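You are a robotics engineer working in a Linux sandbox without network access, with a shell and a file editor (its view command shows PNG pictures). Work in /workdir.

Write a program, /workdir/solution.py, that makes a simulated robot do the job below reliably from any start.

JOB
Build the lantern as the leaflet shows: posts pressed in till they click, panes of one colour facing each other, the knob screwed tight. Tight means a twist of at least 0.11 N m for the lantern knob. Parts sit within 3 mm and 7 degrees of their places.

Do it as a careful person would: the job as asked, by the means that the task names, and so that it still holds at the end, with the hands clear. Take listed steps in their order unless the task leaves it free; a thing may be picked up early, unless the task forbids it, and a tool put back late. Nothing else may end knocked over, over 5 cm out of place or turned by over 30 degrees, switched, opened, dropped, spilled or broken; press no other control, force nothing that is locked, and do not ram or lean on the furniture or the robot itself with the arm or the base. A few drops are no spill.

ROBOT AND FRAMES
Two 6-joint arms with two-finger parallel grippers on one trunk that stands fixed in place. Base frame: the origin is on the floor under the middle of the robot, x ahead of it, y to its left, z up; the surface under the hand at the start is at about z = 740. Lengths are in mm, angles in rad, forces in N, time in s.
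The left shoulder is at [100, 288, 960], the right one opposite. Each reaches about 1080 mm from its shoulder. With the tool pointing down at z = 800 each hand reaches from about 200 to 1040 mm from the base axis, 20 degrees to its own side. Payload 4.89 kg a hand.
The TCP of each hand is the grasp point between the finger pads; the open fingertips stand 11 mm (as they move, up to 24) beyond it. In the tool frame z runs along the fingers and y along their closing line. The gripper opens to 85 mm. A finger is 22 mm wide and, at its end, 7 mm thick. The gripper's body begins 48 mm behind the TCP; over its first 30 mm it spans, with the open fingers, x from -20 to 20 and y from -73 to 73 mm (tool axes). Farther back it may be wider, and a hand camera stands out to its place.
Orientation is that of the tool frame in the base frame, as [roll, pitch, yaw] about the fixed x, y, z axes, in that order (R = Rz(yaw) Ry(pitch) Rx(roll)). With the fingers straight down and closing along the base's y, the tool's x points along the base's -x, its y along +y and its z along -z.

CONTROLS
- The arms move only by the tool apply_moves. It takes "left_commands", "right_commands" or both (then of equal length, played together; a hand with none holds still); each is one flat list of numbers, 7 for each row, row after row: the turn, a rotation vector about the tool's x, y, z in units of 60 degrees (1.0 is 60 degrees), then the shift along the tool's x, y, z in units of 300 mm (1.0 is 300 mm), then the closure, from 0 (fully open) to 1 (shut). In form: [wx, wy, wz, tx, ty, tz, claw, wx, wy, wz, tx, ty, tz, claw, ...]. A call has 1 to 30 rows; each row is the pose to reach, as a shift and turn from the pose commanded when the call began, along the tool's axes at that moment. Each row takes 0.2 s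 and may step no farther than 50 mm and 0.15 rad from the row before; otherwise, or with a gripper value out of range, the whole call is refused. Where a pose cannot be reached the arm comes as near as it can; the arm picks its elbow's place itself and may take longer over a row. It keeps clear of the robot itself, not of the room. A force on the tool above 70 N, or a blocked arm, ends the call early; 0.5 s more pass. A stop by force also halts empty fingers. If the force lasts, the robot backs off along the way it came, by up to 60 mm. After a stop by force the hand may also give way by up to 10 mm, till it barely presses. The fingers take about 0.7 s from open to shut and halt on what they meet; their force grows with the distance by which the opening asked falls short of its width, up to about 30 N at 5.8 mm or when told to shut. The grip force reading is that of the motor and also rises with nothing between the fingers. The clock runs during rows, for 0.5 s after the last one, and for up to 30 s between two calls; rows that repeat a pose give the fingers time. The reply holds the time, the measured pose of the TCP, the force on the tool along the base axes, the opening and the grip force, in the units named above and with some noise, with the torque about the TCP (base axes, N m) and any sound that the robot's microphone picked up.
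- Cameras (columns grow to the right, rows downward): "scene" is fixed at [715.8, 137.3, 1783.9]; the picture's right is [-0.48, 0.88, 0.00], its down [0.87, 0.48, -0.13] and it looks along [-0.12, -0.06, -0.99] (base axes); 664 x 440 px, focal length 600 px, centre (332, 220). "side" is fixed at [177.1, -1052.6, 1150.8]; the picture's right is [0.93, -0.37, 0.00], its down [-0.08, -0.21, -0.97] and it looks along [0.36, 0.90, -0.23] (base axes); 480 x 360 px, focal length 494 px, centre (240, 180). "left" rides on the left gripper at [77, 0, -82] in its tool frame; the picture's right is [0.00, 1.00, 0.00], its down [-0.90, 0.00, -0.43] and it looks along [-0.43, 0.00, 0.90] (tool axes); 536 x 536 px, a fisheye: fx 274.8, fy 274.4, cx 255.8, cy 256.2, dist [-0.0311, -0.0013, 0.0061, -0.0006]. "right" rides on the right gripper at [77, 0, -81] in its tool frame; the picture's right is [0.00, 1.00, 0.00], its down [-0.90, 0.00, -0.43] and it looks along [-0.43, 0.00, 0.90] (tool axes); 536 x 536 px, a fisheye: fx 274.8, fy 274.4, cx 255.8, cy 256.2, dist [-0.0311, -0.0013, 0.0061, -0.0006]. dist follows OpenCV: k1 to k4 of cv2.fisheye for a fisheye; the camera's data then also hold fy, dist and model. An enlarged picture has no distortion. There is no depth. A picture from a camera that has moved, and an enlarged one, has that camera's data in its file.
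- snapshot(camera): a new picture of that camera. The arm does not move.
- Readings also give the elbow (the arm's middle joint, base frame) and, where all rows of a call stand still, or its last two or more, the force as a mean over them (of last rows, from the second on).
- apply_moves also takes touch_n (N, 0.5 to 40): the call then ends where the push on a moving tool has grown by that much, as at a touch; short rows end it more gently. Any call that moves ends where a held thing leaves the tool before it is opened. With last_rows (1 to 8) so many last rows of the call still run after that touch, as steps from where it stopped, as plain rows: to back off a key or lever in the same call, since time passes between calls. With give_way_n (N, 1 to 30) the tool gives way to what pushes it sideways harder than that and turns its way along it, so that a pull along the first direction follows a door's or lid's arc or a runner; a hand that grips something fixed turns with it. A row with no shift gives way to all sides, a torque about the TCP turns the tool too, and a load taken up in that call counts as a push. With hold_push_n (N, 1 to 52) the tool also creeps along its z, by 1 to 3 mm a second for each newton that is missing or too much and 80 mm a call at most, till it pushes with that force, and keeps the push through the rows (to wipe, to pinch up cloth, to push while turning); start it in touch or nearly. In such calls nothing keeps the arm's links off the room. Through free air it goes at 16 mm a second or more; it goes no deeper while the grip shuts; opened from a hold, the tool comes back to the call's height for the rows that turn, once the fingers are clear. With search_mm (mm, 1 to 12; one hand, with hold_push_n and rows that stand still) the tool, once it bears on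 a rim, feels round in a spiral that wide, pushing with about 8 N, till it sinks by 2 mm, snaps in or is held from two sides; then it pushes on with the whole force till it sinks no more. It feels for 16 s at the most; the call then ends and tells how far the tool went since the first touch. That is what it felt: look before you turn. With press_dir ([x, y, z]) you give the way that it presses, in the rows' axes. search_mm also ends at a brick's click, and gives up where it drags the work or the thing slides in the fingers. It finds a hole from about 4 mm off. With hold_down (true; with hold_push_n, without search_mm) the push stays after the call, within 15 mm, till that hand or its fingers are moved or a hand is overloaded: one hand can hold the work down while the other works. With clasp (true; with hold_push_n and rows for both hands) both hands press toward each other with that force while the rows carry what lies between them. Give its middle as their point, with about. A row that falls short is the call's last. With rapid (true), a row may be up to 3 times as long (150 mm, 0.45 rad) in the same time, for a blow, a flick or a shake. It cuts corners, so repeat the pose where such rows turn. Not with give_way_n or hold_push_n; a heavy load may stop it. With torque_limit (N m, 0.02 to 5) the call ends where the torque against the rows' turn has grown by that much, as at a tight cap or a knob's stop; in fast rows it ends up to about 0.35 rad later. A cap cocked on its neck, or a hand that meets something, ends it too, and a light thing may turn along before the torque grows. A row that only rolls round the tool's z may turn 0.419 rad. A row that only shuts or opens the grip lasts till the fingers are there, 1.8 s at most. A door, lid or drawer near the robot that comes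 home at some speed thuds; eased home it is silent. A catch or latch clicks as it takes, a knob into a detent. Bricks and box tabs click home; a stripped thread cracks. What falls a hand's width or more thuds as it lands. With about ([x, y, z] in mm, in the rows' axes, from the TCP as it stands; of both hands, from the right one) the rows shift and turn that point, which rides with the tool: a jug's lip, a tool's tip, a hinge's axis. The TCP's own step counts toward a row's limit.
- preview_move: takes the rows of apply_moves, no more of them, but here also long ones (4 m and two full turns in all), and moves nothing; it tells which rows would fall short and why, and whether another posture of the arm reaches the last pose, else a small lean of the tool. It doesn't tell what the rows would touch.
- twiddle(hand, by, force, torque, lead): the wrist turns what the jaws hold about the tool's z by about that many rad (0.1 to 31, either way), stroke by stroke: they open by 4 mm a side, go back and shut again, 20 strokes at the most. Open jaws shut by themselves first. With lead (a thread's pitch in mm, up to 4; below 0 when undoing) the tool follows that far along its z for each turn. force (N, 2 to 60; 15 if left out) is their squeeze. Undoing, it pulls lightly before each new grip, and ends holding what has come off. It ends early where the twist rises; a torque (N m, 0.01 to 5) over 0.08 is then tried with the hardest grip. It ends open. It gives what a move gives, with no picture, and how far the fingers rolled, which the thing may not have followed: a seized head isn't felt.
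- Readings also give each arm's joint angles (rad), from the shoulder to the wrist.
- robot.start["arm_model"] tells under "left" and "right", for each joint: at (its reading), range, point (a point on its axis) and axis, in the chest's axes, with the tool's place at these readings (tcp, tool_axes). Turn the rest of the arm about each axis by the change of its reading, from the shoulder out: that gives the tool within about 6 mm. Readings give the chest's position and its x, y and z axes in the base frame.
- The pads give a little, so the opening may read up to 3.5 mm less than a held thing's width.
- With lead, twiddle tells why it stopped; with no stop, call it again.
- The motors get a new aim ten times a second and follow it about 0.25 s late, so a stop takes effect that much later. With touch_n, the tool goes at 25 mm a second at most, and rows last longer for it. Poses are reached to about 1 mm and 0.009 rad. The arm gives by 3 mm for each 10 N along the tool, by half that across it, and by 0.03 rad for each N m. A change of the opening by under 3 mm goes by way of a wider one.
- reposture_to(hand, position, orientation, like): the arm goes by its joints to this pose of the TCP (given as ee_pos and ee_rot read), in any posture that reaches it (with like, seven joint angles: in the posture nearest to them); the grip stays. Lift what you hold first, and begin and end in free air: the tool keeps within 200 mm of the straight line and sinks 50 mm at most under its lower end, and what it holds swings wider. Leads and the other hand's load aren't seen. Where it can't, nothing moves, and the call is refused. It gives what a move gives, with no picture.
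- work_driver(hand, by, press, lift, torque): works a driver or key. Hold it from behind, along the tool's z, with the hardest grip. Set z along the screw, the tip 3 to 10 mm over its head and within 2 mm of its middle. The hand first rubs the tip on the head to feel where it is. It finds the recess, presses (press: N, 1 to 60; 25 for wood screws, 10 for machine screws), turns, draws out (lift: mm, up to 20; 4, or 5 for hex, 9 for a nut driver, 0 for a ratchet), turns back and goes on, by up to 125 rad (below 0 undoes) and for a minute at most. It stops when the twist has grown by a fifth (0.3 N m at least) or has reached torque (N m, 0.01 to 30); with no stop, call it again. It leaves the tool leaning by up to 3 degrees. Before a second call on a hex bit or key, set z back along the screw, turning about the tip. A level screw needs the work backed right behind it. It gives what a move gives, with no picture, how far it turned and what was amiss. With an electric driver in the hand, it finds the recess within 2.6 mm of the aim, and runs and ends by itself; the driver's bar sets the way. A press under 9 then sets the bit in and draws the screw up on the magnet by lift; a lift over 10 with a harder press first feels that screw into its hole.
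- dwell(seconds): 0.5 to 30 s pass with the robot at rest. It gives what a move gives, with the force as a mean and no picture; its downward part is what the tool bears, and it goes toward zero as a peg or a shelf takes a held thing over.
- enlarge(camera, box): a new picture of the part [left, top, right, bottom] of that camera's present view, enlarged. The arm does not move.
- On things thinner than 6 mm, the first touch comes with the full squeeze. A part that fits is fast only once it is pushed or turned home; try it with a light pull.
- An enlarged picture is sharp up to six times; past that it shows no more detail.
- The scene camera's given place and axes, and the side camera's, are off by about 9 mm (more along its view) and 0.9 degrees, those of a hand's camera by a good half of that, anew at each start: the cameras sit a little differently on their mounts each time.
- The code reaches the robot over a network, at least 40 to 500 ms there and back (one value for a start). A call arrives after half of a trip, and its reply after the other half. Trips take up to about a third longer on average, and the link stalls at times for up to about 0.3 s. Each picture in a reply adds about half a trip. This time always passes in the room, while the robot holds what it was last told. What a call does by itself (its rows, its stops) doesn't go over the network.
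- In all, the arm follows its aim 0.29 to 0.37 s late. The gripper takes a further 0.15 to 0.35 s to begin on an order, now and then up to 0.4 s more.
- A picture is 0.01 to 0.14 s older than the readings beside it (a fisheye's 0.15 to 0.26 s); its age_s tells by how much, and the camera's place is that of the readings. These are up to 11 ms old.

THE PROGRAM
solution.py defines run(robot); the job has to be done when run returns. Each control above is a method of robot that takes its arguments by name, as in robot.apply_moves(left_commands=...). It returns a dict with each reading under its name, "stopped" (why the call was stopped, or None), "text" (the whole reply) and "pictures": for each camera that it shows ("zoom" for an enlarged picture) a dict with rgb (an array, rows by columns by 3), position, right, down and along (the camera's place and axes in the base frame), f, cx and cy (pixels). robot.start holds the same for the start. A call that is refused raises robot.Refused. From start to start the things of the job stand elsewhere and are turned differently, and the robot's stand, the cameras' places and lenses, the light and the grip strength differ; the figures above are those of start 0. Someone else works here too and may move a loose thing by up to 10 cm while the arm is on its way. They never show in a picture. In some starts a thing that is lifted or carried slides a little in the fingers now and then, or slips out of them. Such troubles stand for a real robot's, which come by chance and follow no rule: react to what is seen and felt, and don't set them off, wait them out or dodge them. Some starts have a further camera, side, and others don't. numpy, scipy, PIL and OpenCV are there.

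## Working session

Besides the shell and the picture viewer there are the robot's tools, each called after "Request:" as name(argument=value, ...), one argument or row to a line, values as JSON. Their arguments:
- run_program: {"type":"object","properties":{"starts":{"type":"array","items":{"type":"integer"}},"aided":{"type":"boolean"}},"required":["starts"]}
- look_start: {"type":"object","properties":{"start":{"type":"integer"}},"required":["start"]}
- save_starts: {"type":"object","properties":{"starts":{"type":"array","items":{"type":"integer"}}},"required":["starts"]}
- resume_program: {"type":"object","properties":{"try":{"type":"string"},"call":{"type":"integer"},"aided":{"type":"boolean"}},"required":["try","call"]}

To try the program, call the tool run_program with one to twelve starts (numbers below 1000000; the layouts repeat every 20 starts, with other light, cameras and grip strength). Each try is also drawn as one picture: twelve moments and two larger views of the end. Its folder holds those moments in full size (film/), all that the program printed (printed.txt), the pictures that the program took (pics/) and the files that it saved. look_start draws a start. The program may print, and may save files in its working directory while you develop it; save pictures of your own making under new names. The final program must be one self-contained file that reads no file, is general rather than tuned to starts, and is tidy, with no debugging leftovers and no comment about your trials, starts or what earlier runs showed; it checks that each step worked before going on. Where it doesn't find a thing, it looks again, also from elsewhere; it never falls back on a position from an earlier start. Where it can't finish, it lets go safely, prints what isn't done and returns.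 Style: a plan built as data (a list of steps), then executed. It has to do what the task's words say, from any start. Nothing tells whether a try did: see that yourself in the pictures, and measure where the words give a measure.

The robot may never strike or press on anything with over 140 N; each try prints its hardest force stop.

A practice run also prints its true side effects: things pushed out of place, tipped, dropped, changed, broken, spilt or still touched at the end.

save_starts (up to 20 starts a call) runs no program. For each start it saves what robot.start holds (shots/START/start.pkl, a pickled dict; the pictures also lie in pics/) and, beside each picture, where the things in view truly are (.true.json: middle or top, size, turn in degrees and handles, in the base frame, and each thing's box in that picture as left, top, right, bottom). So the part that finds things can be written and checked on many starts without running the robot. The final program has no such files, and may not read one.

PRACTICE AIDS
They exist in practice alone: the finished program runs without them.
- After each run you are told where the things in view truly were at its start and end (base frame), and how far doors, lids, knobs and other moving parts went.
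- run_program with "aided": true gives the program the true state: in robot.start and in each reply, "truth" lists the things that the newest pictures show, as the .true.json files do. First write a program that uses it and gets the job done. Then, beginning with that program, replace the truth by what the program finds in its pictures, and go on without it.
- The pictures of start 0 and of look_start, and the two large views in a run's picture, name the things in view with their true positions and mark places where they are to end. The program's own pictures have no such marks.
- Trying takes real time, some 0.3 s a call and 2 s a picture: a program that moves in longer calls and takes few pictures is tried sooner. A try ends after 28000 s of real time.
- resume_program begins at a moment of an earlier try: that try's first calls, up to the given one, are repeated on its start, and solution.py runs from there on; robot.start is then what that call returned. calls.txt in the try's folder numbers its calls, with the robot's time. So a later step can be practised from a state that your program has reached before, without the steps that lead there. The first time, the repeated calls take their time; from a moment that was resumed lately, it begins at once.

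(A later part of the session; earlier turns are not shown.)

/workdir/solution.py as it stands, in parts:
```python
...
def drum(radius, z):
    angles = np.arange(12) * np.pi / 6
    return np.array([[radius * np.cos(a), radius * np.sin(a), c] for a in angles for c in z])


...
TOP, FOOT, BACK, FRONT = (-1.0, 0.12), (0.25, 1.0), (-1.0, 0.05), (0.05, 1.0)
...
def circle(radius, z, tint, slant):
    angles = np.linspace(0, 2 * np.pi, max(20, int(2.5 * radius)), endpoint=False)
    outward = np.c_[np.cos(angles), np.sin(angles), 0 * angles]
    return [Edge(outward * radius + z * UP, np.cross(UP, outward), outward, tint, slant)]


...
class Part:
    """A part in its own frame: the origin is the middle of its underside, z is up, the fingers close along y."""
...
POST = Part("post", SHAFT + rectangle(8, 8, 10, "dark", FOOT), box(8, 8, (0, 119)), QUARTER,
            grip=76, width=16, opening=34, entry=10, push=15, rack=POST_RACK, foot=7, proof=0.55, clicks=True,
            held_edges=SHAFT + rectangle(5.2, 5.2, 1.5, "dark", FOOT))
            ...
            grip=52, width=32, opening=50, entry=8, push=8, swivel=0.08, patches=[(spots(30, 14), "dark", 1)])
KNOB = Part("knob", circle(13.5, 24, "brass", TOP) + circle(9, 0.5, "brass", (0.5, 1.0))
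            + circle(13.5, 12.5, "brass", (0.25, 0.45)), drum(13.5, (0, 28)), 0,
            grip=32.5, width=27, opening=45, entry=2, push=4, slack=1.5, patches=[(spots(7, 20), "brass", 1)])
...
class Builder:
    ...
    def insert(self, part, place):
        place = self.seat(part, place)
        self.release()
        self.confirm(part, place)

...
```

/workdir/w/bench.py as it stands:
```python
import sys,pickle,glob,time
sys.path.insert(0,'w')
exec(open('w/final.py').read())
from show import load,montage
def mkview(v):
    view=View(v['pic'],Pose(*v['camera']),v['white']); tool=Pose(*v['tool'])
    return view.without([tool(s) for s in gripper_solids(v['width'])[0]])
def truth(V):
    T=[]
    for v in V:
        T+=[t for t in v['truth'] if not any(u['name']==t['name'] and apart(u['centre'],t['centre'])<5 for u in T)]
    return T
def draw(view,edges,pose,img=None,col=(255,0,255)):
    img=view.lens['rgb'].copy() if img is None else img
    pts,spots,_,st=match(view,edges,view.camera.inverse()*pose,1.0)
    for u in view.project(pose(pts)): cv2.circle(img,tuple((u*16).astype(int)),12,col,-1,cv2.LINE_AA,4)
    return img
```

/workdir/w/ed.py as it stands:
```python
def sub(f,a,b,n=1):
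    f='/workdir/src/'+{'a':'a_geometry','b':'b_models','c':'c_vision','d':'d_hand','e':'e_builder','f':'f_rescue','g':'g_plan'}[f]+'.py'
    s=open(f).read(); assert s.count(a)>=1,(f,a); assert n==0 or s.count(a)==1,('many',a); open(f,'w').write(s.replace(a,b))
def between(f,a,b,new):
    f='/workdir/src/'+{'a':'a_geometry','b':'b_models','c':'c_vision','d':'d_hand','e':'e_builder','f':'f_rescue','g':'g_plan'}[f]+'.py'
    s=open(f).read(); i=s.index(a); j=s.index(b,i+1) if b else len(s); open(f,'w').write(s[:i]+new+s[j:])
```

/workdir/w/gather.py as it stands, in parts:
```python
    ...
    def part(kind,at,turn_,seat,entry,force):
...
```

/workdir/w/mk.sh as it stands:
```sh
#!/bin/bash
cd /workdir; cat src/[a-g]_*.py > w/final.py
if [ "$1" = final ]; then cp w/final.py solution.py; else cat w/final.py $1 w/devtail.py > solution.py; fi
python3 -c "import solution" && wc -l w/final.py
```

```bash
cd /workdir && cat src/e_builder.py
```

```text
# ---------------------------------------------------------------- building

def filling(part, pose):
    """Points that fill the part's bounding box, or its cylinder if it is round."""
    low, high = part.solid.min(0), part.solid.max(0)
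    points = box(*(np.linspace(a, b, int((b - a) / 6) + 2) for a, b in zip(low, high)))
    if not part.period:
        points[:, :2] *= np.minimum(1, high[0] / (np.hypot(*points[:, :2].T) + 1e-9))[:, None]
    return pose(points)


def surroundings(part, pose, margin):
    """Points that enclose the part with a margin to its sides."""
    half = part.solid[:, :2].max(0) + margin
    return pose(box(half[0], half[1], (0, part.height)) if part.period else drum(half[0], (0, part.height)))


def slot_poses(part, rack):
    """The poses in which the part can stand in its rack."""
    rack = Pose(rack.p, spin(nearest(rack.yaw, np.pi)))
    return [rack * Pose([x, 0, part.foot], spin(0 if part is POST else QUARTER)) for x in SLOTS]


class Builder:
    def __init__(self, robot):
        self.robot = robot
        self.hands = [Hand(robot, "left"), Hand(robot, "right")]
        self.hand = None
        self.base = None                                     # pose of the lantern's base
        self.built = []                                      # (part, its pose in the base's frame)
        self.sightings = {part: [] for part in LOOSE_PARTS}  # where each part may be, likeliest first
        self.homes = {}                                      # where each kind of part was last taken from
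        self.racks = {}
        self.clutter = np.zeros((0, 3))                      # points on things that are no parts of the lantern

    # ---- getting about

    def use(self, hand):
        """Makes this the working hand and parks the other one."""
        if hand is not self.hand:
            self.hand = self.hands[hand is self.hands[0]]
            self.park()
            self.hand = hand
        return hand

    def park(self):
        side = max(self.hand.start[1], 360) if self.hand.sign > 0 else -400
        self.travel(Pose([480, side, TABLE + 330], pointing_down(0)))

    def hand_for(self, source):
        """Puts the hand to work that best reaches both this point and the top of the lantern."""
        def strain(hand):
            points = source + 130 * UP, self.base.p + 280 * UP
            crossing = max(0, *(-hand.sign * p[1] - 170 for p in points))
            stretch = max(hand.stretch(Pose(p, pointing_down(0))) for p in points)
            return stretch + 2 * crossing - 30 * (hand is self.hand)

        return self.use(min(self.hands, key=strain))

    def things(self, lantern=True):
        """All known things, each with its pose."""
        things = [*self.racks.items(), *((part, pose) for part, poses in self.sightings.items() for pose in poses)]
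        if lantern and self.base:
            things += [(BASE, self.base)] + [(part, self.base * place) for part, place in self.built]
        return things

    def obstacles(self, but=None, lantern=True):
        """Points in all known things, without the loose part at the pose given."""
        return np.concatenate([self.clutter] + [filling(part, pose) for part, pose in self.things(lantern) if not (
            but and part in LOOSE_PARTS and apart(pose.p, but.p) < 15)])

    def travel(self, goal, rest=0):
        """Rises, crosses over everything on the way and comes down to the goal."""
        hand, start = self.hand, self.hand.aim
        points = self.obstacles()
        way = (goal.p - start.p)[:2]
        share = np.clip((points - start.p)[:, :2] @ way / (way @ way + 1e-9), 0, 1)
        near = np.hypot(*((points - start.p)[:, :2] - np.outer(share, way)).T) < 140
        tallest = points[near, 2].max(initial=TABLE + 40) if self.racks else TABLE + 130
        level = tallest + (goal.p[2] - (goal * hand.hold)(hand.load.solid)[:, 2].min() + HOVER if hand.load else 55)
        speed = 30.0 if hand.load else 45.0
        legs = [(goal.at_height(max(level, goal.p[2])), speed), (goal, 25.0)]
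        if start.p[2] < level - 3:
            legs[:0] = [(start.at_height(min(level, start.p[2] + 25)), 9.0), (start.at_height(level), 25.0)]
        hand.follow(legs, rest)
        if np.linalg.norm(hand.tool.p - goal.p) > 10:
            raise Trouble(f"the {hand.side} hand cannot reach {goal.p.round()}")

    def roomiest(self, tools, opening, obstacles):
        """The index of the tool pose with most room and an easy posture, and that room."""
        rooms = np.array([clearance(tool, opening, obstacles) for tool in tools])
        twists = np.array([abs(tool.yaw - self.hand.easy_yaw(tool.p)) for tool in tools])
        leans = np.array([np.pi - tool.tilt for tool in tools])
        best = int(np.argmax(np.minimum(rooms, 18) - 5 * twists - 25 * leans - 99 * (twists > 2.0)))
        return best, rooms[best]

    # ---- finding things

    def lookout(self, x, y):
        """A whole picture from high above the working hand's half of the table."""
        self.travel(Pose([x, y * self.hand.sign, TABLE + 330], pointing_down(0)), REST)
        return self.hand.look()

    def scan(self, views, part):
        """Poses of the part anywhere on the table, each with its score, best first."""
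        return search(views, part, Pose([560, 0, TABLE]), 420, 3.0, any_turn=True, count=5)

    def find_base(self):
        for spot in (spot for pair in LOOKOUTS for spot in pair):
            for hand in self.hands[::-1]:
                self.use(hand)
                pose, score = self.scan([self.lookout(*spot)], BASE)[0]
                if score > 0.45:
                    self.base = Pose(pose.p, spin(nearest(pose.yaw, QUARTER)))
                    return
        raise Trouble("the base is not in sight")

    def calibrate(self, hand):
        """Finds how the hand's camera really sits on its mount, from several views of the base."""
        self.use(hand)
        sights = []
        for yaw, aside, height in CALIBRATION_VIEWS:
            spot = self.base.p + spin(yaw * hand.sign) @ [0.25 * height, aside * hand.sign, 26 + height]
            spot[1] = hand.sign * max(hand.sign * spot[1], -260)
            self.travel(hand.within_reach(Pose(spot, pointing_down(yaw * hand.sign))), REST)
            view = hand.look(surroundings(BASE, self.base, 25))
            pose, agreement = search([view], BASE, self.base, 30, 1.5, count=1)[0]
            if agreement < 0.15:
                self.find_base()
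                raise Trouble("the base is not where it was seen")
            sights.append((view, BASE.edges))
        base, correction = self.base, Pose()
        for reach in (25, 6):
            cameras = [view.camera * correction for view, _ in sights]
            x, agreement = adjust(sights, lambda x: [camera.nudged(x[:6]).inverse() * base.nudged(x[6:])
                                                     for camera in cameras],
                                  [6, 6, 8, 0.015, 0.015, 0.015, 15, 15, 0, 0, 0, 0.05], reach)
            base, correction = base.nudged(x[6:]), correction.nudged(x[:6])
        if agreement < 0.65:
            self.find_base()
            raise Trouble(f"the {hand.side} camera's views of the base disagree")
        hand.correction, self.base = hand.correction * correction, base

    def survey(self, kinds=KINDS, index=0, ruled_out=()):
        """Looks over the table with both hands and notes where the things of these kinds are."""
        views = []
        for hand in sorted(self.hands, key=lambda hand: hand is not self.hand):
            self.use(hand)
            views += [self.lookout(*spot) for spot in LOOKOUTS[index]]
        for kind in kinds:
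            taken = [filling(part, pose) for part, pose in self.things() if kind not in (part, part.rack)]
            taken = np.concatenate(taken + [[pose.p] for pose in ruled_out])
            found = [(pose, score * (1 if np.hypot(*(taken - pose.p)[:, :2].T).min() > 10 else 0.3))
                     for pose, score in self.scan(views, kind)]
            pose, score = max(found, key=lambda result: result[1])
            for part in (part for part in LOOSE_PARTS if kind in (part, part.rack)):
                self.sightings[part] = [] if score < 0.15 else self.slots(views, part, pose) if part.rack else [pose]
            if kind not in LOOSE_PARTS and score >= 0.15:
                self.racks[kind] = pose
        self.map_clutter(views)

    def slots(self, views, part, rack):
        """The places in the rack where the part may stand, those that show its colour first."""
        top = np.outer(np.linspace(-0.6, 0.6, 7), part.solid.max(0) * [1, 0, 0]) + 90 * UP

        def shows_colour(pose):
            return np.concatenate([[0], *(view.sample(part.edges[0].tint, pose(top)) for view in views)]).mean()

        return sorted(slot_poses(part, rack), key=lambda pose: -min(shows_colour(pose), 0.5))

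    def map_clutter(self, views):
        """Notes the places that look like neither bare table nor a known thing."""
        known = [surroundings(part, pose, 8) for part, pose in self.things()]
        xs, ys = np.arange(220, 960, 6.0), np.arange(-560, 560, 6.0)
        odd, bare = np.zeros((2, len(xs), len(ys)), bool)
        for view in views:
            view = view.without(known)
            colours, seen = view.flat(view.rgb, xs, ys, TABLE + 10)
            plain = (np.ptp(colours, axis=2) < 0.2 * colours.max(2)) & (colours.max(2) > 0.5)
            odd, bare = odd | (seen > 0) & ~plain, bare | (seen > 0) & plain
        rows, columns = np.nonzero(odd & ~bare)
        self.clutter = np.c_[xs[rows], ys[columns], np.full(len(rows), TABLE + 38)]

    def lantern_sights(self, view, with_load=True):
        """The edges of the lantern that are fit to measure it by, each with the view that masks what hides them."""
        hand, members = self.hand, [(BASE, Pose())] + self.built
        if hand.load and with_load:
            view = view.without([surroundings(hand.load, hand.tool * hand.hold, 2),
                                 surroundings(hand.load, (hand.tool * hand.hold).shifted(-12 * UP), 2)])
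        parts = [part for part, _ in members]
        shown = members[parts.index(FRAME):] if FRAME in parts else [m for m in members if m[0] in (BASE, POST)]
        sights = []
        for part, place in shown:
            hiding = [surroundings(other, self.base * spot, 1.5 + 3 * (other is BASE)) for other, spot in members
                      if spot is not place and (spot.p[2] + other.height > place.p[2] + part.height + 1
                                                or other is BASE and part is FRAME)]
            sights.append((view.without(hiding), placed(pin(110, 119) if part is POST else part.edges, place)))
        return sights

    def lantern_window(self):
        top = max([26] + [place.p[2] + part.height for part, place in self.built])
        low = 120 if any(part is FRAME for part, _ in self.built) else 20
        return self.base(np.r_[box(76, 76, (low, low + 20)), box(60, 60, (low, top))])

    def measure_lantern(self):
        """Updates the lantern's pose from here, searching wider if it has moved; tells how far it had."""
        before, view = self.base, self.hand.look(self.lantern_window())
        pose, agreement = fit(self.lantern_sights(view), before, [3, 3, 0, 0, 0, 0.04], 8)
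        if agreement > 0.5:
            self.base = pose
            return apart(pose.p, before.p)
        for spot in (None, *LOOKOUTS[0], *LOOKOUTS[1]):
            view = self.lookout(*spot) if spot else self.hand.look()
            edges = [edge for _, edges in self.lantern_sights(view) for edge in edges]
            found = []
            for guess in candidates([view], edges, before.p, 150, before.yaw + np.arange(-11, 12) * 0.07, 2.5, 4):
                self.base = guess
                found.append(fit(self.lantern_sights(view), guess, [4, 4, 0, 0, 0, 0.05], 5))
            self.base, agreement = max(found, key=lambda result: result[1])
            if agreement > 0.45:
                return 99.0
            self.base = before
        raise Trouble("the lantern is not in sight")

    # ---- picking up

    def beside_lantern(self, pose):
        return np.abs(self.base.inverse()(pose.p)[:2]).max() < 65 + 75

    def grasps(self, part, pose):
        """The ways to take the part, each as the part's pose turned by its symmetry and the tool's pose."""
        hand, options = self.hand, []
        for yaw in (pose.yaw + np.arange(0, 6.28, part.period)) if part.period else np.arange(-5, 6) * 0.35:
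            turned = Pose(pose.p, spin(yaw))
            for lean in (0, 0.4, -0.4) if part is KNOB and self.beside_lantern(pose) else (0,):
                options.append((turned, turned * Pose([0, -hand.sign * part.bar, part.grip],
                                                      turn([0, lean, 0]) @ pointing_down(0))))
        return options

    def hover_over(self, part, guess):
        """Looks at the place from above; gives the part's pose and the grasp, or None if the part isn't there."""
        hand = self.hand
        for _ in range(3):
            options = self.grasps(part, guess)
            guess, grasp = options[self.roomiest([tool for _, tool in options], part.opening, self.obstacles(guess))[0]]
            hand.opening = part.opening
            views = []
            for aside in (30, -30) if part.lean else (0,):
                self.travel(hand.within_reach(grasp.shifted(guess.R @ [0, aside, part.height - part.grip + 115])), REST)
                views.append(hand.look(surroundings(part, guess, 22)))
            pose, agreement = search(views, part, guess, 20, 1.0)[0]
            if agreement > 0.45:
                middle = Pose(pose([0, 0, part.grip]) - part.grip * UP, spin(pose.yaw))
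                return pose, middle * guess.inverse() * grasp
            if part.rack:
                return None
            guess, agreement = search([hand.look()], part, guess, 130, 2.0, any_turn=True)[0]
            if agreement < 0.45 or apart(guess.p, self.base.p) < 70:
                return None
            self.sightings[part][:1] = [guess]
        return None

    def locate(self, part):
        """Finds the part and leaves the working hand above it; gives the part's pose and the grasp."""
        ruled_out = []
        for index in range(len(LOOKOUTS) + 1):
            while self.sightings[part]:
                guess = self.sightings[part][0]
                self.hand_for(guess.p)
                found = self.hover_over(part, guess)
                if found:
                    self.sightings[part][0] = found[0]
                    return found
                self.sightings[part].pop(0)
                ruled_out += [] if part.rack else [guess]
            if index < len(LOOKOUTS):
                self.survey([part.rack or part], index, ruled_out)
        raise Lost(part, "is not in sight")

    def take(self, part):
        """Grips the part where it stands."""
        pose, grasp = self.locate(part)
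        hand = self.hand
        hand.follow([(grasp.shifted(UP * (part.height - part.grip + 70)), 15.0)])
        if hand.feel(grasp.shifted(8 * UP), 6) or hand.feel(grasp, 6, REST):
            raise Trouble(f"the fingers met something on the way to the {part.name}")
        pose, agreement = fit([(hand.look(surroundings(part, pose, 5)), part.edges)], pose,
                              [not part.seen_edge_on, 1, 0, part.lean / 3, 0, 0.005 * bool(part.period)], 2.5)
        if agreement < 0.3:
            raise Trouble(f"the {part.name} is not between the fingers")
        hold, planned = hand.tool.inverse() * pose, grasp.inverse() * pose
        hold.p[1] = hand.sign * part.bar
        if part is not HOOD:
            hold.R = turn([0, turn_of(planned.R @ pointing_down(0))[1], 0]) @ pointing_down(0)
        hand.close_on(part, hold, pose)
        self.homes[part] = pose

    def measure_hold(self):
        """Updates how the part sits in the fingers; it may have slid down or swung between them."""
        hand, part = self.hand, self.hand.load
        if part.seen_edge_on:
            return
        pose = hand.tool * hand.hold
        view = hand.look(np.r_[surroundings(part, pose, 3), surroundings(part, pose.shifted(-15 * UP), 3)])
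        pose, found = hand.tool * hand.hold, []
        slid = [(mm, 0.003 + mm / 2000, 0.003 * mm) for mm in range(0, int(part.height - part.grip) + 22, 4)]
        for slide, swing, doubt in [*slid, (0, 0.05, 0.06)]:
            guess = pose.shifted(-slide * UP)
            spread = [0.4, 0.25, 5, 0.02 if part.bar else 0.003, swing, part.swivel * bool(part.period)]
            seen, agreement = fit([(view, part.held_edges or part.edges)], guess, spread, 3,
                                  guess.inverse()(hand.tool.p))
            found.append((agreement - doubt, seen))
        agreement, seen = max(found, key=lambda result: result[0])
        if agreement > 0.25:
            hand.hold = hand.tool.inverse() * seen

    # ---- putting down

    def rise(self, part):
        """Takes the open hand up from the part, to where its camera sees it."""
        hand = self.hand
        hand.follow([(hand.aim.shifted(25 * UP), 8.0), (hand.aim.shifted(UP * (part.height - part.grip + 110)), 25.0)],
                    REST)

    def release(self):
        part, self.hand.load = self.hand.load, None
        self.hand.grip(part.opening)
        self.rise(part)

    def work_in(self, target, entry, slack, clicks=False):
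        """Lowers the load from above to the target pose, working it in if it catches; tells whether it is home."""
        hand, part = self.hand, self.hand.load

        def proud():
            return (hand.tool * hand.hold).p[2] - target.p[2]

        def home():
            return "snap" in hand.sounds if clicks else proud() < slack

        goal, hand.sounds = target * hand.hold.inverse(), ""
        hand.follow([(goal.at_height(hand.aim.p[2] - 2), 10.0)])
        if not hand.feel(goal.shifted(UP * (entry + 5)), part.push):
            hand.feel(goal.shifted(-8 * UP), part.push)
        for radius in (1.5, 2.5):
            if not home():
                hand.follow([(hand.aim, 1.0)], 2)
                self.measure_hold()
            if part.seen_edge_on and proud() > entry + 3:
                hand.hold = hand.tool.inverse() * (hand.tool * hand.hold).at_height(target.p[2] + entry)
            if home() or proud() > (entry - 3 if clicks else entry + 6):  # a post on the rim would only swing
                break
            middle = hand.aim
            hand.play([middle.shifted(spin(0.52 * k) @ [radius * min(1, k / 5), 0, 0]) for k in range(1, 25)]
                      + [middle] * 2, hold_push_n=0.7 * part.push, press_dir=list(-UP @ middle.R))
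            if proud() > 1 or not home():
                hand.feel(hand.aim.shifted(-UP * (proud() + 8)), part.push)
        if home():
            return True
        hand.follow([(hand.aim.shifted(UP * max(5, entry + 12 - proud())), 8.0)])
        return False

    def set_down(self, pose):
        """Lowers the load by touch to this pose on the table or in its rack, and lets go."""
        hand, part = self.hand, self.hand.load
        entry = part.rack.height - part.foot if part.rack and pose.tilt < 1 else 0
        for aside in (0, 1.5, -1.5, 3, -3):
            self.travel((pose * hand.hold.inverse()).shifted(UP * (entry + HOVER)), REST)
            self.measure_hold()
            if self.work_in(pose * Pose([0, aside, 0]), entry, max(6, entry - 8)):
                break
        self.release()

    def free_spot(self, here, room):
        """A place on the table near this pose with that much room around it, or as much as there is."""
        obstacles = np.unique(self.obstacles(here)[:, :2] // 4, axis=0) * 4 + 2
        spots = [spot for spot in box(np.arange(320, max(self.base.p[0], 560), 15), np.arange(-330, 330, 15), [TABLE])
                 if apart(spot, self.base.p) > 180
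                 and self.hand.stretch(Pose(spot + 150 * UP, pointing_down(0))) < STRETCH]
        return max(spots, key=lambda spot: min(np.hypot(*(obstacles - spot[:2]).T).min(), room)
                   - 0.03 * apart(spot, here.p))[:2]

    def make_room(self, part):
        """Moves the part to a free place if it lies too near the lantern to be gripped once that is built."""
        if not self.beside_lantern(self.locate(part)[0]):
            return
        self.take(part)
        here = self.hand.source
        pose = Pose([*self.free_spot(here, 65), TABLE], here.R)
        self.set_down(pose)
        self.sightings[part] = [pose]

    def seat_options(self, part, place):
        """The part's place in the base's frame, turned by its symmetry so that the tool has most room."""
        places = [Pose(place.p, place.R @ spin(yaw)) for yaw in np.arange(0, 6.28, part.period or QUARTER)]
        tools = [self.base * place * self.hand.hold.inverse() for place in places]
        return places[self.roomiest(tools, part.opening, self.obstacles(self.hand.source, lantern=False))[0]]

    def line_up(self, part, place):
        """Brings the load above its place and measures both."""
        hand = self.hand
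        for _ in range(4):
            above = (self.base * place * hand.hold.inverse()).shifted(UP * (part.entry + HOVER))
            self.travel(above.shifted(above.R @ [0, 3.5 * hand.hold.p[1] * bool(part.bar), 0]), REST)
            if part.bar:
                moved = self.measure_lantern()
                self.travel(above, REST)
                self.measure_hold()
            else:
                self.measure_hold()
                moved = self.measure_lantern()
            if moved < 6:
                return
        raise Trouble("the lantern cannot be measured")

    def seat(self, part, place):
        """Takes the part and seats it; the fingers stay shut. Gives its place, turned as it was used."""
        self.take(part)
        place = self.seat_options(part, place)
        for x, y in ((0, 0), (0, 0), (2, 0), (-2, 0), (0, 2), (0, -2)):
            self.line_up(part, place)
            if self.work_in(self.base * place * Pose([x, y, 0]), part.entry, part.slack, part.clicks):
                return place
        raise Trouble(f"the {part.name} does not go into its place")

    def confirm(self, part, place):
        """Checks in a picture, or else in a second one from aside, that the released part sits in its place."""
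        hand = self.hand
        for poses in self.sightings.values():
            poses[:] = [pose for pose in poses if apart(pose.p, hand.source.p) > 15]
        self.built.append((part, place))
        for aside in (0, 30 * hand.sign):
            if aside:
                self.travel(hand.within_reach(hand.aim.shifted([0, aside, 20])), REST)
            self.measure_lantern()
            expected = self.base * place
            seen, agreement = fit([(hand.look(surroundings(part, expected, 8)), part.edges)], expected,
                                  [2, 2, 0, 0, 0, 0.02 * bool(part.period)], 3)
            if agreement > part.proof and apart(seen.p, expected.p) < 3:
                return
        self.built.pop()
        raise Lost(part, "does not sit in its place")

    def insert(self, part, place):
        place = self.seat(part, place)
        self.release()
        self.confirm(part, place)

    def run_down(self):
        """Spins the knob some turns and brings the open hand back to mid range; tells whether it met resistance."""
        hand = self.hand
        hand.read(self.robot.twiddle(hand=hand.side, by=31, lead=PITCH, torque=0.08))
        stopped = bool(hand.stopped)
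        hand.resume(hand.tool)
        hand.opening = KNOB.opening
        hand.roll(hand.wrist - 1.0, 0.35)
        return stopped

    def tighten(self):
        """Turns the knob in small steps, pressing the lantern onto the table; gives the twist that it took."""
        hand = self.hand
        hand.grip(0)
        if hand.width < KNOB.width - 4:
            raise Trouble("the knob is not between the fingers")
        hand.play([hand.aim.shifted(-2.9 * UP)] * 2)
        step = 0.04
        for _ in range(8):
            hand.roll(step, 0.03)
            twist = hand.twist()
            if twist > TIGHT + 0.05:
                break
            step = min((TIGHT + 0.07 - twist) / 0.6, 0.15)
        hand.play([hand.aim.shifted(2.9 * UP)] * 2)
        hand.grip(KNOB.opening)
        return twist

    def screw_on(self, part, place):
        """Sets the knob on the stud and turns it until the wrist feels that it is tight."""
        self.make_room(part)
        self.seat(part, place.shifted(THREAD * UP))
        self.hand.load = None
        for _ in range(6):
            twist = self.tighten() if self.run_down() else 0.0
            if twist > TIGHT + 0.02:
                self.rise(part)
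                self.confirm(part, place)
                print(f"The knob is tight at {twist:.2f} N m.")
                return
        raise Trouble("the knob does not get tight")

    def back_off(self):
        """Leaves the working hand empty and raised; a part that it holds goes back to where it came from."""
        hand = self.hand
        if hand.load:
            self.set_down(hand.source)
        else:
            hand.grip(max(hand.opening, hand.width + 12) if hand.width < 70 else 85)
            hand.follow([(hand.aim.at_height(max(hand.aim.p[2], TABLE + 240)), 12.0)])

    def withdraw(self):
        for hand in self.hands:
            self.hand = hand
            self.park()
```

```bash
cd /workdir && cat src/f_rescue.py src/g_plan.py; awk 'length>120' src/*.py
```

```text
# ---------------------------------------------------------------- parts that have fallen over

@dataclass
class Pick:
    """A way to take a fallen part."""
    cost: float
    opening: float
    entering: Pose  # the tool when the fingers are round the part
    closing: Pose   # the tool when they shut
    pose: Pose      # the part, turned by its symmetry
    hold: Pose
    tip: float      # angle at which a pane that is held like this enters its slot, corner first


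class Rescue:
    """Finds a part that has fallen over and stands it where it came from."""

    def __init__(self, builder, part):
        self.builder, self.part, self.home = builder, part, builder.homes[part]
        self.last_seen = self.home(part.middle)
        self.obstacles = builder.obstacles(self.home)
        self.farthest = max(filling(*thing)[:, 0].max() for thing in builder.things())
        self.wall = self.find_wall()
        self.tried = []  # turns of the tool with which it was taken or not reached

    def run(self):
        """Works in rounds of looking and moving until the part is home or there is no room to take it."""
        for _ in range(2 * TRIES):
            try:
                if self.is_home() or not self.handle(self.find()):
                    return
            except Trouble as trouble:
                print(f"standing up the {self.part.name}: {trouble}")
                blocked = "blocked" in str(self.builder.hand.stopped)
                self.builder.back_off()
                if blocked:
                    del self.builder.homes[self.part]
                    return

    # ---- finding it

    def find_wall(self):
        """The y of the table's left edge, which shows as a dark line along the wall."""
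        picture, ys = self.builder.hands[0].lens, np.arange(500, 800, 3.0)
        view = View(picture, camera_pose(picture), 1.0)
        brightness = np.median(view.flat(view.rgb.sum(2), np.arange(440, 660, 10.0), ys, TABLE)[0], axis=0)
        return ys[gaussian_filter1d(brightness, 2, order=2, mode="nearest").argmax()]

    def hand_near(self, point):
        return self.builder.use(self.builder.hands[int(point[1] < 0)])

    def others(self):
        return [(other, pose) for other, pose in self.builder.things() if apart(pose.p, self.home.p) > 15]

    def is_home(self):
        if apart(self.last_seen, self.home.p) > 15:
            return False
        self.hand_near(self.home.p)
        found = self.builder.hover_over(self.part, self.home)
        if not found or self.part.rack and apart(found[0].p, self.home.p) > 8:
            return False
        sightings = self.builder.sightings[self.part]
        sightings[:] = [found[0]] + [pose for pose in sightings if self.part.rack and apart(pose.p, self.home.p) > 15]
        return True

    def stands(self, pose):
        """Whether this is a part that can be taken in the usual way."""
        upright = abs(pose.R[2, 2]) if self.part.seen_edge_on else pose.R[2, 2]
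        in_slot = any(other.rack is self.part.rack and apart(pose(self.part.middle), known.p) < 14
                      for other, known in self.others())
        return upright > 0.95 and (in_slot or not self.part.rack)

    def views_of(self, centre, height, window):
        hand, views = self.hand_near(centre), []
        for x, y in ((-20, 0), (60, 70), (60, -70)):
            spot = [centre[0] + x, centre[1] + y, TABLE + height]
            self.builder.travel(hand.within_reach(Pose(spot, pointing_down(0))), REST)
            views.append(hand.look(window))
        return views

    def look_round(self, centre, radius, least):
        """The likeliest pose in which such a part lies round the centre, or None."""
        views = self.views_of(centre, 130 + radius, centre + box(radius, radius, 30))
        alike = [surroundings(other, pose, 3) for other, pose in self.others() if other in TUMBLES[self.part].alike]
        return next((pose for pose, score in search_fallen(views, self.part, centre, radius, alike)
                     if score > least and not self.stands(pose)), None)

    def find(self):
        """Looks near where the part was last seen, then wider, then round the lantern."""
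        least = 0.37 if self.part.rack else 0.24
        pose = self.look_round(self.last_seen, 70, least)
        for centre in (self.last_seen, self.builder.base.p):
            guess = None if pose else self.look_round(centre, 170, 0.15)
            pose = pose or guess and self.look_round(guess(self.part.middle), 70, least)
        return pose

    def measure_rack(self):
        """Updates the pose of the part's rack, of its slot and of all that stands in the rack."""
        builder, rack = self.builder, self.part.rack
        before = builder.racks[rack]
        views = self.views_of(before.p, 220, surroundings(rack, before, 12))
        now, agreement = fit([(view, rack.edges + SLOT_RIMS[rack]) for view in views], before, [4, 4, 0, 0, 0, 0.05], 8)
        if agreement > 0.25:
            builder.racks[rack] = now
            for poses in (poses for part, poses in builder.sightings.items() if part.rack is rack):
                poses[:] = [now * before.inverse() * pose for pose in poses]
            self.home = min(slot_poses(self.part, now), key=lambda slot: apart(slot.p, self.home.p))
            self.obstacles = builder.obstacles(self.home)

    # ---- choosing a way

    def in_bounds(self, tool):
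        """Whether the wrist keeps clear of the wall, the leaflet, the trunk and the other arm."""
        hand = self.builder.hand
        joints = hand.wrist_joints(tool)
        return (hand.sign * joints[0, 1] > -200 and joints[:, 1].max() < self.wall - 80
                and 250 < joints[0, 0] < max(self.farthest, tool.p[0]) + 80)

    def cost(self, tool, opening, obstacles):
        """How awkward this pose of the tool is; infinite if it is out of reach or has no room."""
        hand, before = self.builder.hand, tool * Pose([0, 0, -APPROACH])
        lean, twist, joints = np.pi - tool.tilt, abs(tool.yaw - hand.easy_yaw(tool.p)), hand.wrist_joints(before)
        pitch = np.arcsin((joints[0, 2] - joints[1, 2]) / 100.001)
        if (lean > 1.1 or abs(pitch) > 1.0 or twist > 2.3 or hand.stretch(before.shifted(100 * UP)) > STRETCH
                or not self.in_bounds(before)):
            return np.inf
        joints = hand.wrist_joints(tool)[1:]
        room = min(clearance(tool, opening, obstacles), clearance(before, opening, obstacles),
                   np.linalg.norm(obstacles - joints[:, None], axis=2).min() - 75, joints[:, 2].min() - TABLE - 75)
        floor = min(tool(solid)[:, 2].min() for solids in gripper_solids(opening) for solid in solids) - TABLE + 4
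        return 8 / room + 4 / floor + lean + abs(pitch) + 0.3 * twist if min(room, floor) > 0.5 else np.inf

    def picks(self, pose):
        """The ways to take the part as it lies. A pane may first be tipped up with the lower finger."""
        part, tumble = self.part, TUMBLES[self.part]
        obstacles = np.r_[self.obstacles, filling(part, pose)]
        for flip, yaw, (x, z, lean), roll, (opening, lift, righting) in product(
                (0, np.pi)[:1 + part.seen_edge_on], part.turns, tumble.holds, (0, np.pi), tumble.openings):
            turned = pose.nudged(np.array([0, 0, 0, 0, flip, 0]), part.middle) * Pose(R=spin(yaw))
            grasp = Pose([x, 0, z], turn([0, lean, 0]) @ pointing_down(roll)) * Pose([0, 0, -PAD])
            entering = closing = level = turned * grasp
            if lift:
                upward, far_edge = np.sign(level.R[2, 1]), grasp.inverse()(part.solid)[:, 2].max()
                closing = level.nudged(np.array([0, 0, 0, upward * lift, 0, 0]), np.array([0, 0, far_edge]))
                entering = Pose(level([0, 0, 3]), closing.R) * Pose([0, upward * (opening / 2 - 5.5), -11.5])
            elif righting:
                closing = turned * Pose(R=turn([-np.sign(turned.R[2, 1]) * righting, 0, 0])) * grasp
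                entering = closing.shifted(level([0, 0, PAD]) - closing([0, 0, PAD]))
            cost = self.cost(entering, opening, obstacles) + 4 * (lift + righting) + 0.05 * abs(z - part.middle[2] - 15)
            cost += 5 * sum(np.trace(other.T @ entering.R) > 2.9 for other in self.tried)
            way = [(closing.shifted(share * (entering.p - closing.p)), opening) for share in (0, 0.4, 0.7, 0.85)]
            if cost < np.inf and all(clearance(*each, self.obstacles) > 0.5 for each in [*way, (closing, part.width)]):
                yield Pick(cost, opening, entering, closing, turned, grasp.inverse(),
                           max(0, lean - 1.07, 0.6 * lift) * part.seen_edge_on)

    def at_home(self, pick):
        """The poses in which the part, held like this, can be put back where it came from."""
        tipping = np.array([30 * pick.tip, 0, 0, 0, -pick.tip, 0])
        return [(self.home * Pose(R=spin(yaw))).nudged(tipping, self.part.solid[0]) for yaw in self.part.turns]

    def best_way(self, pose, targets):
        """The cost, the pick and the target of the easiest way from this pose to one of targets(pick)."""
        spare = 7 * UP * self.part.seen_edge_on  # a pane may be let go before it is quite down in its slot
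        best = np.inf, None, None
        for pick in sorted(self.picks(pose), key=lambda pick: pick.cost)[:32]:
            for target in targets(pick):
                tool = target.shifted(spare) * pick.hold.inverse()
                swing = abs(tool.yaw - pick.closing.yaw)
                cost = pick.cost + self.cost(tool, self.part.opening, self.obstacles) + 0.3 * swing
                if cost < best[0] and all(map(self.in_bounds, waypoints(pick.closing, tool, 50))):
                    best = cost, pick, target
        return best

    def jutting_poses(self, pose):
        """Where a pane that lies on its holder can be slid to so that it juts out over an edge."""
        part, rack = self.part, self.builder.racks[self.part.rack]
        x, y, z = rack.inverse()(pose(part.middle))
        if abs(pose.R[2, 1]) < 0.9 or not 10 < z < 32:
            return []
        level = Pose(R=turn(np.cross(pose.R[:, 1], UP) * np.sign(pose.R[2, 1])) @ pose.R) * Pose(-part.middle)
        x, y, tall = np.clip(x, -66, 66), np.clip(y, -20, 20), self.obstacles[self.obstacles[:, 2] > TABLE + 30]
        poses = []
        for spot in ((x, -36), (x, 36), (-72, y), (72, y)):
            end = level.shifted(rack([*spot, part.rack.height + 1.5]))
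            way = [end.shifted(share * (pose(part.middle) - end(part.middle))) for share in (0, 0.25, 0.5)]
            if not any((abs(each.inverse()(tall) - part.middle) < [44.5, 15, 50]).all(1).any() for each in way):
                poses.append(end)
        return poses

    def halfway_poses(self, pose):
        """Where the part could be laid if it cannot be stood up at once; those that allow that, the best first."""
        part = self.part
        if part.seen_edge_on:
            poses = self.jutting_poses(pose)
        else:
            spot = [*self.builder.free_spot(self.home, 100), TABLE + part.width / 2]
            lying = Pose(R=turn([0, -QUARTER, 0])) * Pose(-part.middle)
            poses = [Pose(spot, spin(yaw)) * lying for yaw in np.arange(8) * np.pi / 4]
        costs = [self.best_way(each, self.at_home)[0] + 0.03 * apart(each.p, pose.p) for each in poses]
        return [poses[k] for k in np.argsort(costs) if costs[k] < np.inf]

    # ---- doing it

    def handle(self, pose):
        """Brings the part home or a stage nearer to it; tells whether that was possible."""
        if not pose:
            return False
        pose = pose.shifted(UP * max(0, TABLE + self.part.width / 2 - pose(self.part.middle)[2]))
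        self.last_seen = pose(self.part.middle)
        if self.part.rack:
            self.measure_rack()
        self.hand_near(self.last_seen)
        cost, pick, target = self.best_way(pose, self.at_home)
        if cost == np.inf:
            poses = self.halfway_poses(pose)
            if poses and self.part.seen_edge_on:
                self.drag(poses[0](self.part.middle) - self.last_seen)
                return True
            cost, pick, target = self.best_way(pose, lambda pick: poses[:4])
        if cost < np.inf:
            self.carry(pick, target)
        return cost < np.inf

    def drag(self, by):
        """Slides a pane that lies on its holder with the fingertips. They slip on it, so they go a little farther."""
        hand, heading = self.builder.hand, by * [1, 1, 0] / np.hypot(*by[:2])
        yaw = nearest(self.builder.racks[self.part.rack].yaw, np.pi)
        tool = Pose(self.last_seen - 15 * heading + 25 * UP, pointing_down(yaw))
        hand.opening = 13
        self.builder.travel(tool.shifted(30 * UP))
        if not hand.feel(tool.shifted(-10 * UP), 3) or hand.tool.p[2] > tool.p[2] + 8:
            raise Trouble("the fingers did not come to rest on it")
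        hand.play([hand.aim.shifted((by + 8 * heading) * k / 16) for k in range(1, 17)], hold_push_n=4)
        self.last_seen = self.last_seen + by
        self.builder.rise(self.part)

    def carry(self, pick, target):
        hand, part = self.builder.hand, self.part
        hand.opening = pick.opening
        self.tried.append(pick.entering.R)
        self.builder.travel(pick.entering * Pose([0, 0, -APPROACH]))
        if hand.feel(pick.entering, 3):
            hand.follow([(hand.aim * Pose([0, 0, -1]), 1.0)], 2)
        short = hand.tool.p - pick.entering.p
        if np.linalg.norm(short) > 9:
            hand.follow([(hand.aim * Pose([0, 0, -APPROACH]), 8.0)])
            raise Trouble("the fingers met something on the way to it")
        hand.follow([(pick.closing.shifted(short), 5.0)], 2)
        hand.close_on(part, pick.hold.shifted(-short @ pick.closing.R * [1, 0, 1]), pick.pose)
        if not part.seen_edge_on:
            hand.follow([(hand.aim.shifted(15 * UP), 5.0)], REST)
            pose = hand.tool * hand.hold
            pose, agreement = fit([(hand.look(surroundings(part, pose, 5)), TUMBLES[part].edges)], pose,
                                  [2, 0.3, 2, 0.005, 0.04, 0], 4, part.middle)
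            hand.hold = hand.tool.inverse() * pose if agreement > 0.3 else hand.hold
        self.builder.set_down(target)
        self.last_seen = target(part.middle)


# ---------------------------------------------------------------- the plan

def place(x, y, z, yaw=0.0):
    return Pose([x, y, z], spin(yaw))


def make_plan(builder):
    """The steps as (what is done, action, arguments), in the leaflet's order."""
    left, right = builder.hands
    return [
        ("find the base", builder.find_base, ()),
        ("tune the right camera", builder.calibrate, (right,)),
        ("tune the left camera", builder.calibrate, (left,)),
        ("find the parts", builder.survey, ()),
        ("lay the knob within reach", builder.make_room, (KNOB,)),
        ("set the dish into the ring", builder.insert, (DISH, place(0, 0, 26))),
        ("stand the candle in the dish", builder.insert, (CANDLE, place(0, 0, 30))),
        ("press in the first post", builder.insert, (POST, place(48, -48, 16))),
        ("press in the second post", builder.insert, (POST, place(48, 48, 16))),
        ("press in the third post", builder.insert, (POST, place(-48, -48, 16))),
        ("press in the fourth post", builder.insert, (POST, place(-48, 48, 16))),
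        ("slide in the first orange pane", builder.insert, (ORANGE, place(48, 0, 26, QUARTER))),
        ("slide in the second orange pane, facing it", builder.insert, (ORANGE, place(-48, 0, 26, QUARTER))),
        ("slide in the first green pane", builder.insert, (GREEN, place(0, -48, 26))),
        ("slide in the second green pane, facing it", builder.insert, (GREEN, place(0, 48, 26))),
        ("lay the frame on the posts", builder.insert, (FRAME, place(0, 0, 126))),
        ("set the hood into the frame", builder.insert, (HOOD, place(0, 0, 131))),
        ("screw the knob tight", builder.screw_on, (KNOB, place(0, 0, 179))),
    ]


def carry_out(builder, title, action, arguments):
    """Tries one step a few times; tells whether it is done."""
    troubles = Trouble, builder.robot.Refused, ValueError  # the last from a search that finds nothing to choose from
    for _ in range(TRIES):
        try:
            action(*arguments)
            return True
        except troubles as trouble:
            print(f"{title}: {trouble}")
            try:
                builder.back_off()
                if isinstance(trouble, Lost) and trouble.part in TUMBLES and trouble.part in builder.homes:
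                    Rescue(builder, trouble.part).run()
            except troubles as further:
                print(f"{title}: {further}")
    return False


def run(robot):
    builder = Builder(robot)
    plan = make_plan(builder)
    while plan and carry_out(builder, *plan[0]):
        plan.pop(0)
    carry_out(builder, "take the hands away", builder.withdraw, ())
    print("Not done: " + "; ".join(step[0] for step in plan) if plan else "The lantern is built.")
```

```bash
cd /workdir && python3 - <<'E'
import sys
sys.path.insert(0,'w')
from ed import *
sub('e','''        slid = [(mm, 0.003 + mm / 2000, 0.003 * mm) for mm in range(0, int(part.height - part.grip) + 22, 4)]
        for slide, swing, doubt in [*slid, (0, 0.05, 0.06)]:
''','''        slid = [(mm, 0.003 + mm / 2000, 0.003 * mm) for mm in range(0, int(part.height - part.grip) + 22, 4)]
        swung = [(0, 0.05, 0.06)] if part is POST else []
        for slide, swing, doubt in slid + swung:
''')
sub('b','''KNOB = Part("knob", circle(13.5, 24, "brass", TOP) + circle(9, 0.5, "brass", (0.5, 1.0))
            + circle(13.5, 12.5, "brass", (0.25, 0.45)), drum(13.5, (0, 28)), 0,''','''KNOB = Part("knob", circle(13.5, 24.8, "brass", TOP) + circle(9, 0, "brass", (0.5, 1.0))
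            + circle(13.5, 13, "brass", (0.25, 0.45)), drum(13.5, (0, 28)), 0,''')
E
w/mk.sh final; awk 'length>120' solution.py; mkdir -p keep/035; cp src/*.py keep/035/; cp solution.py keep/final_035.py; python3 -m pyflakes solution.py 2>&1 | head; cat w/t16.py | head -40
```

```text
1562 w/final.py
python3.13: No module named pyflakes
exec(open('w/bench.py').read())
import re,os,collections,multiprocessing as mp
src=open('w/final.py').read()
s1=src[src.index('def search(views'):src.index('def search_fallen')]
exec(s1.replace('def search(','def search0(').replace('3 if part.rack else 6','2 + cell'))
N={'dish':DISH,'candle in':CANDLE,'frame on':FRAME,'hood':HOOD,'knob':KNOB}
def job(f):
    run=f.split('/')[1]; V=load(run)['views']; title=''; out=[]; rng=np.random.default_rng(1)
    for l in open(f):
        if not l.startswith((' ','!!')): title=l
        part=next((p for k,p in [*N.items()][::-1] if k in title),None)
        m=re.match(r'  look \w+ v(\d+) q([\d.]+) \[(\S+) (\S+) (\S+) y(\S+)\]',l)
        if m and part:
            p=Pose([float(m[k]) for k in (3,4,5)],spin(np.radians(float(m[6]))))
            pose,a=search([mkview(V[int(m[1])])],part,Pose(p.p+[*rng.normal(0,3,2),0],spin(p.yaw+rng.normal(0,.03))),20,1.0)[0]
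            out.append(('hover '+part.name,a,float(m[2]),apart(pose.p,p.p),run))
        m=re.match(r'  survey v(\d+)',l)
        if m and title.startswith('find the parts'):
            i=int(m[1]); views=[mkview(v) for v in V[i-3:i+1]]
            for kind in KINDS:
                A,B=[fn(views,kind,Pose([560,0,TABLE]),420,3.0,any_turn=True,count=5) for fn in (search,search0)]
                out.append(('survey '+kind.name,A[0][1],B[0][1],apart(A[0][0].p,B[0][0].p),run))
    return out
fs=sorted(glob.glob('runs/019*/log.txt')+glob.glob('runs/020*/log.txt'))
def work(fs,k): pickle.dump(sum(map(job,fs),[]),open(f'w/t16_{k}.pkl','wb'))
ps=[mp.Process(target=work,args=(fs[k::2],k)) for k in range(2)]; [p.start() for p in ps];[p.join() for p in ps]
R=collections.defaultdict(list)
for k in range(2):
    for r in pickle.load(open(f'w/t16_{k}.pkl','rb')): R[r[0]].append(r[1:])
for k,v in R.items(): print(k,len(v),'new %.2f/%.2f old %.2f/%.2f'%(min(x[0] for x in v),np.mean([x[0] for x in v]),min(x[1] for x in v),np.mean([x[1] for x in v])),[(x[3],round(x[2],1),round(x[0],2),round(x[1],2)) for x in v if x[2]>1.5])
```

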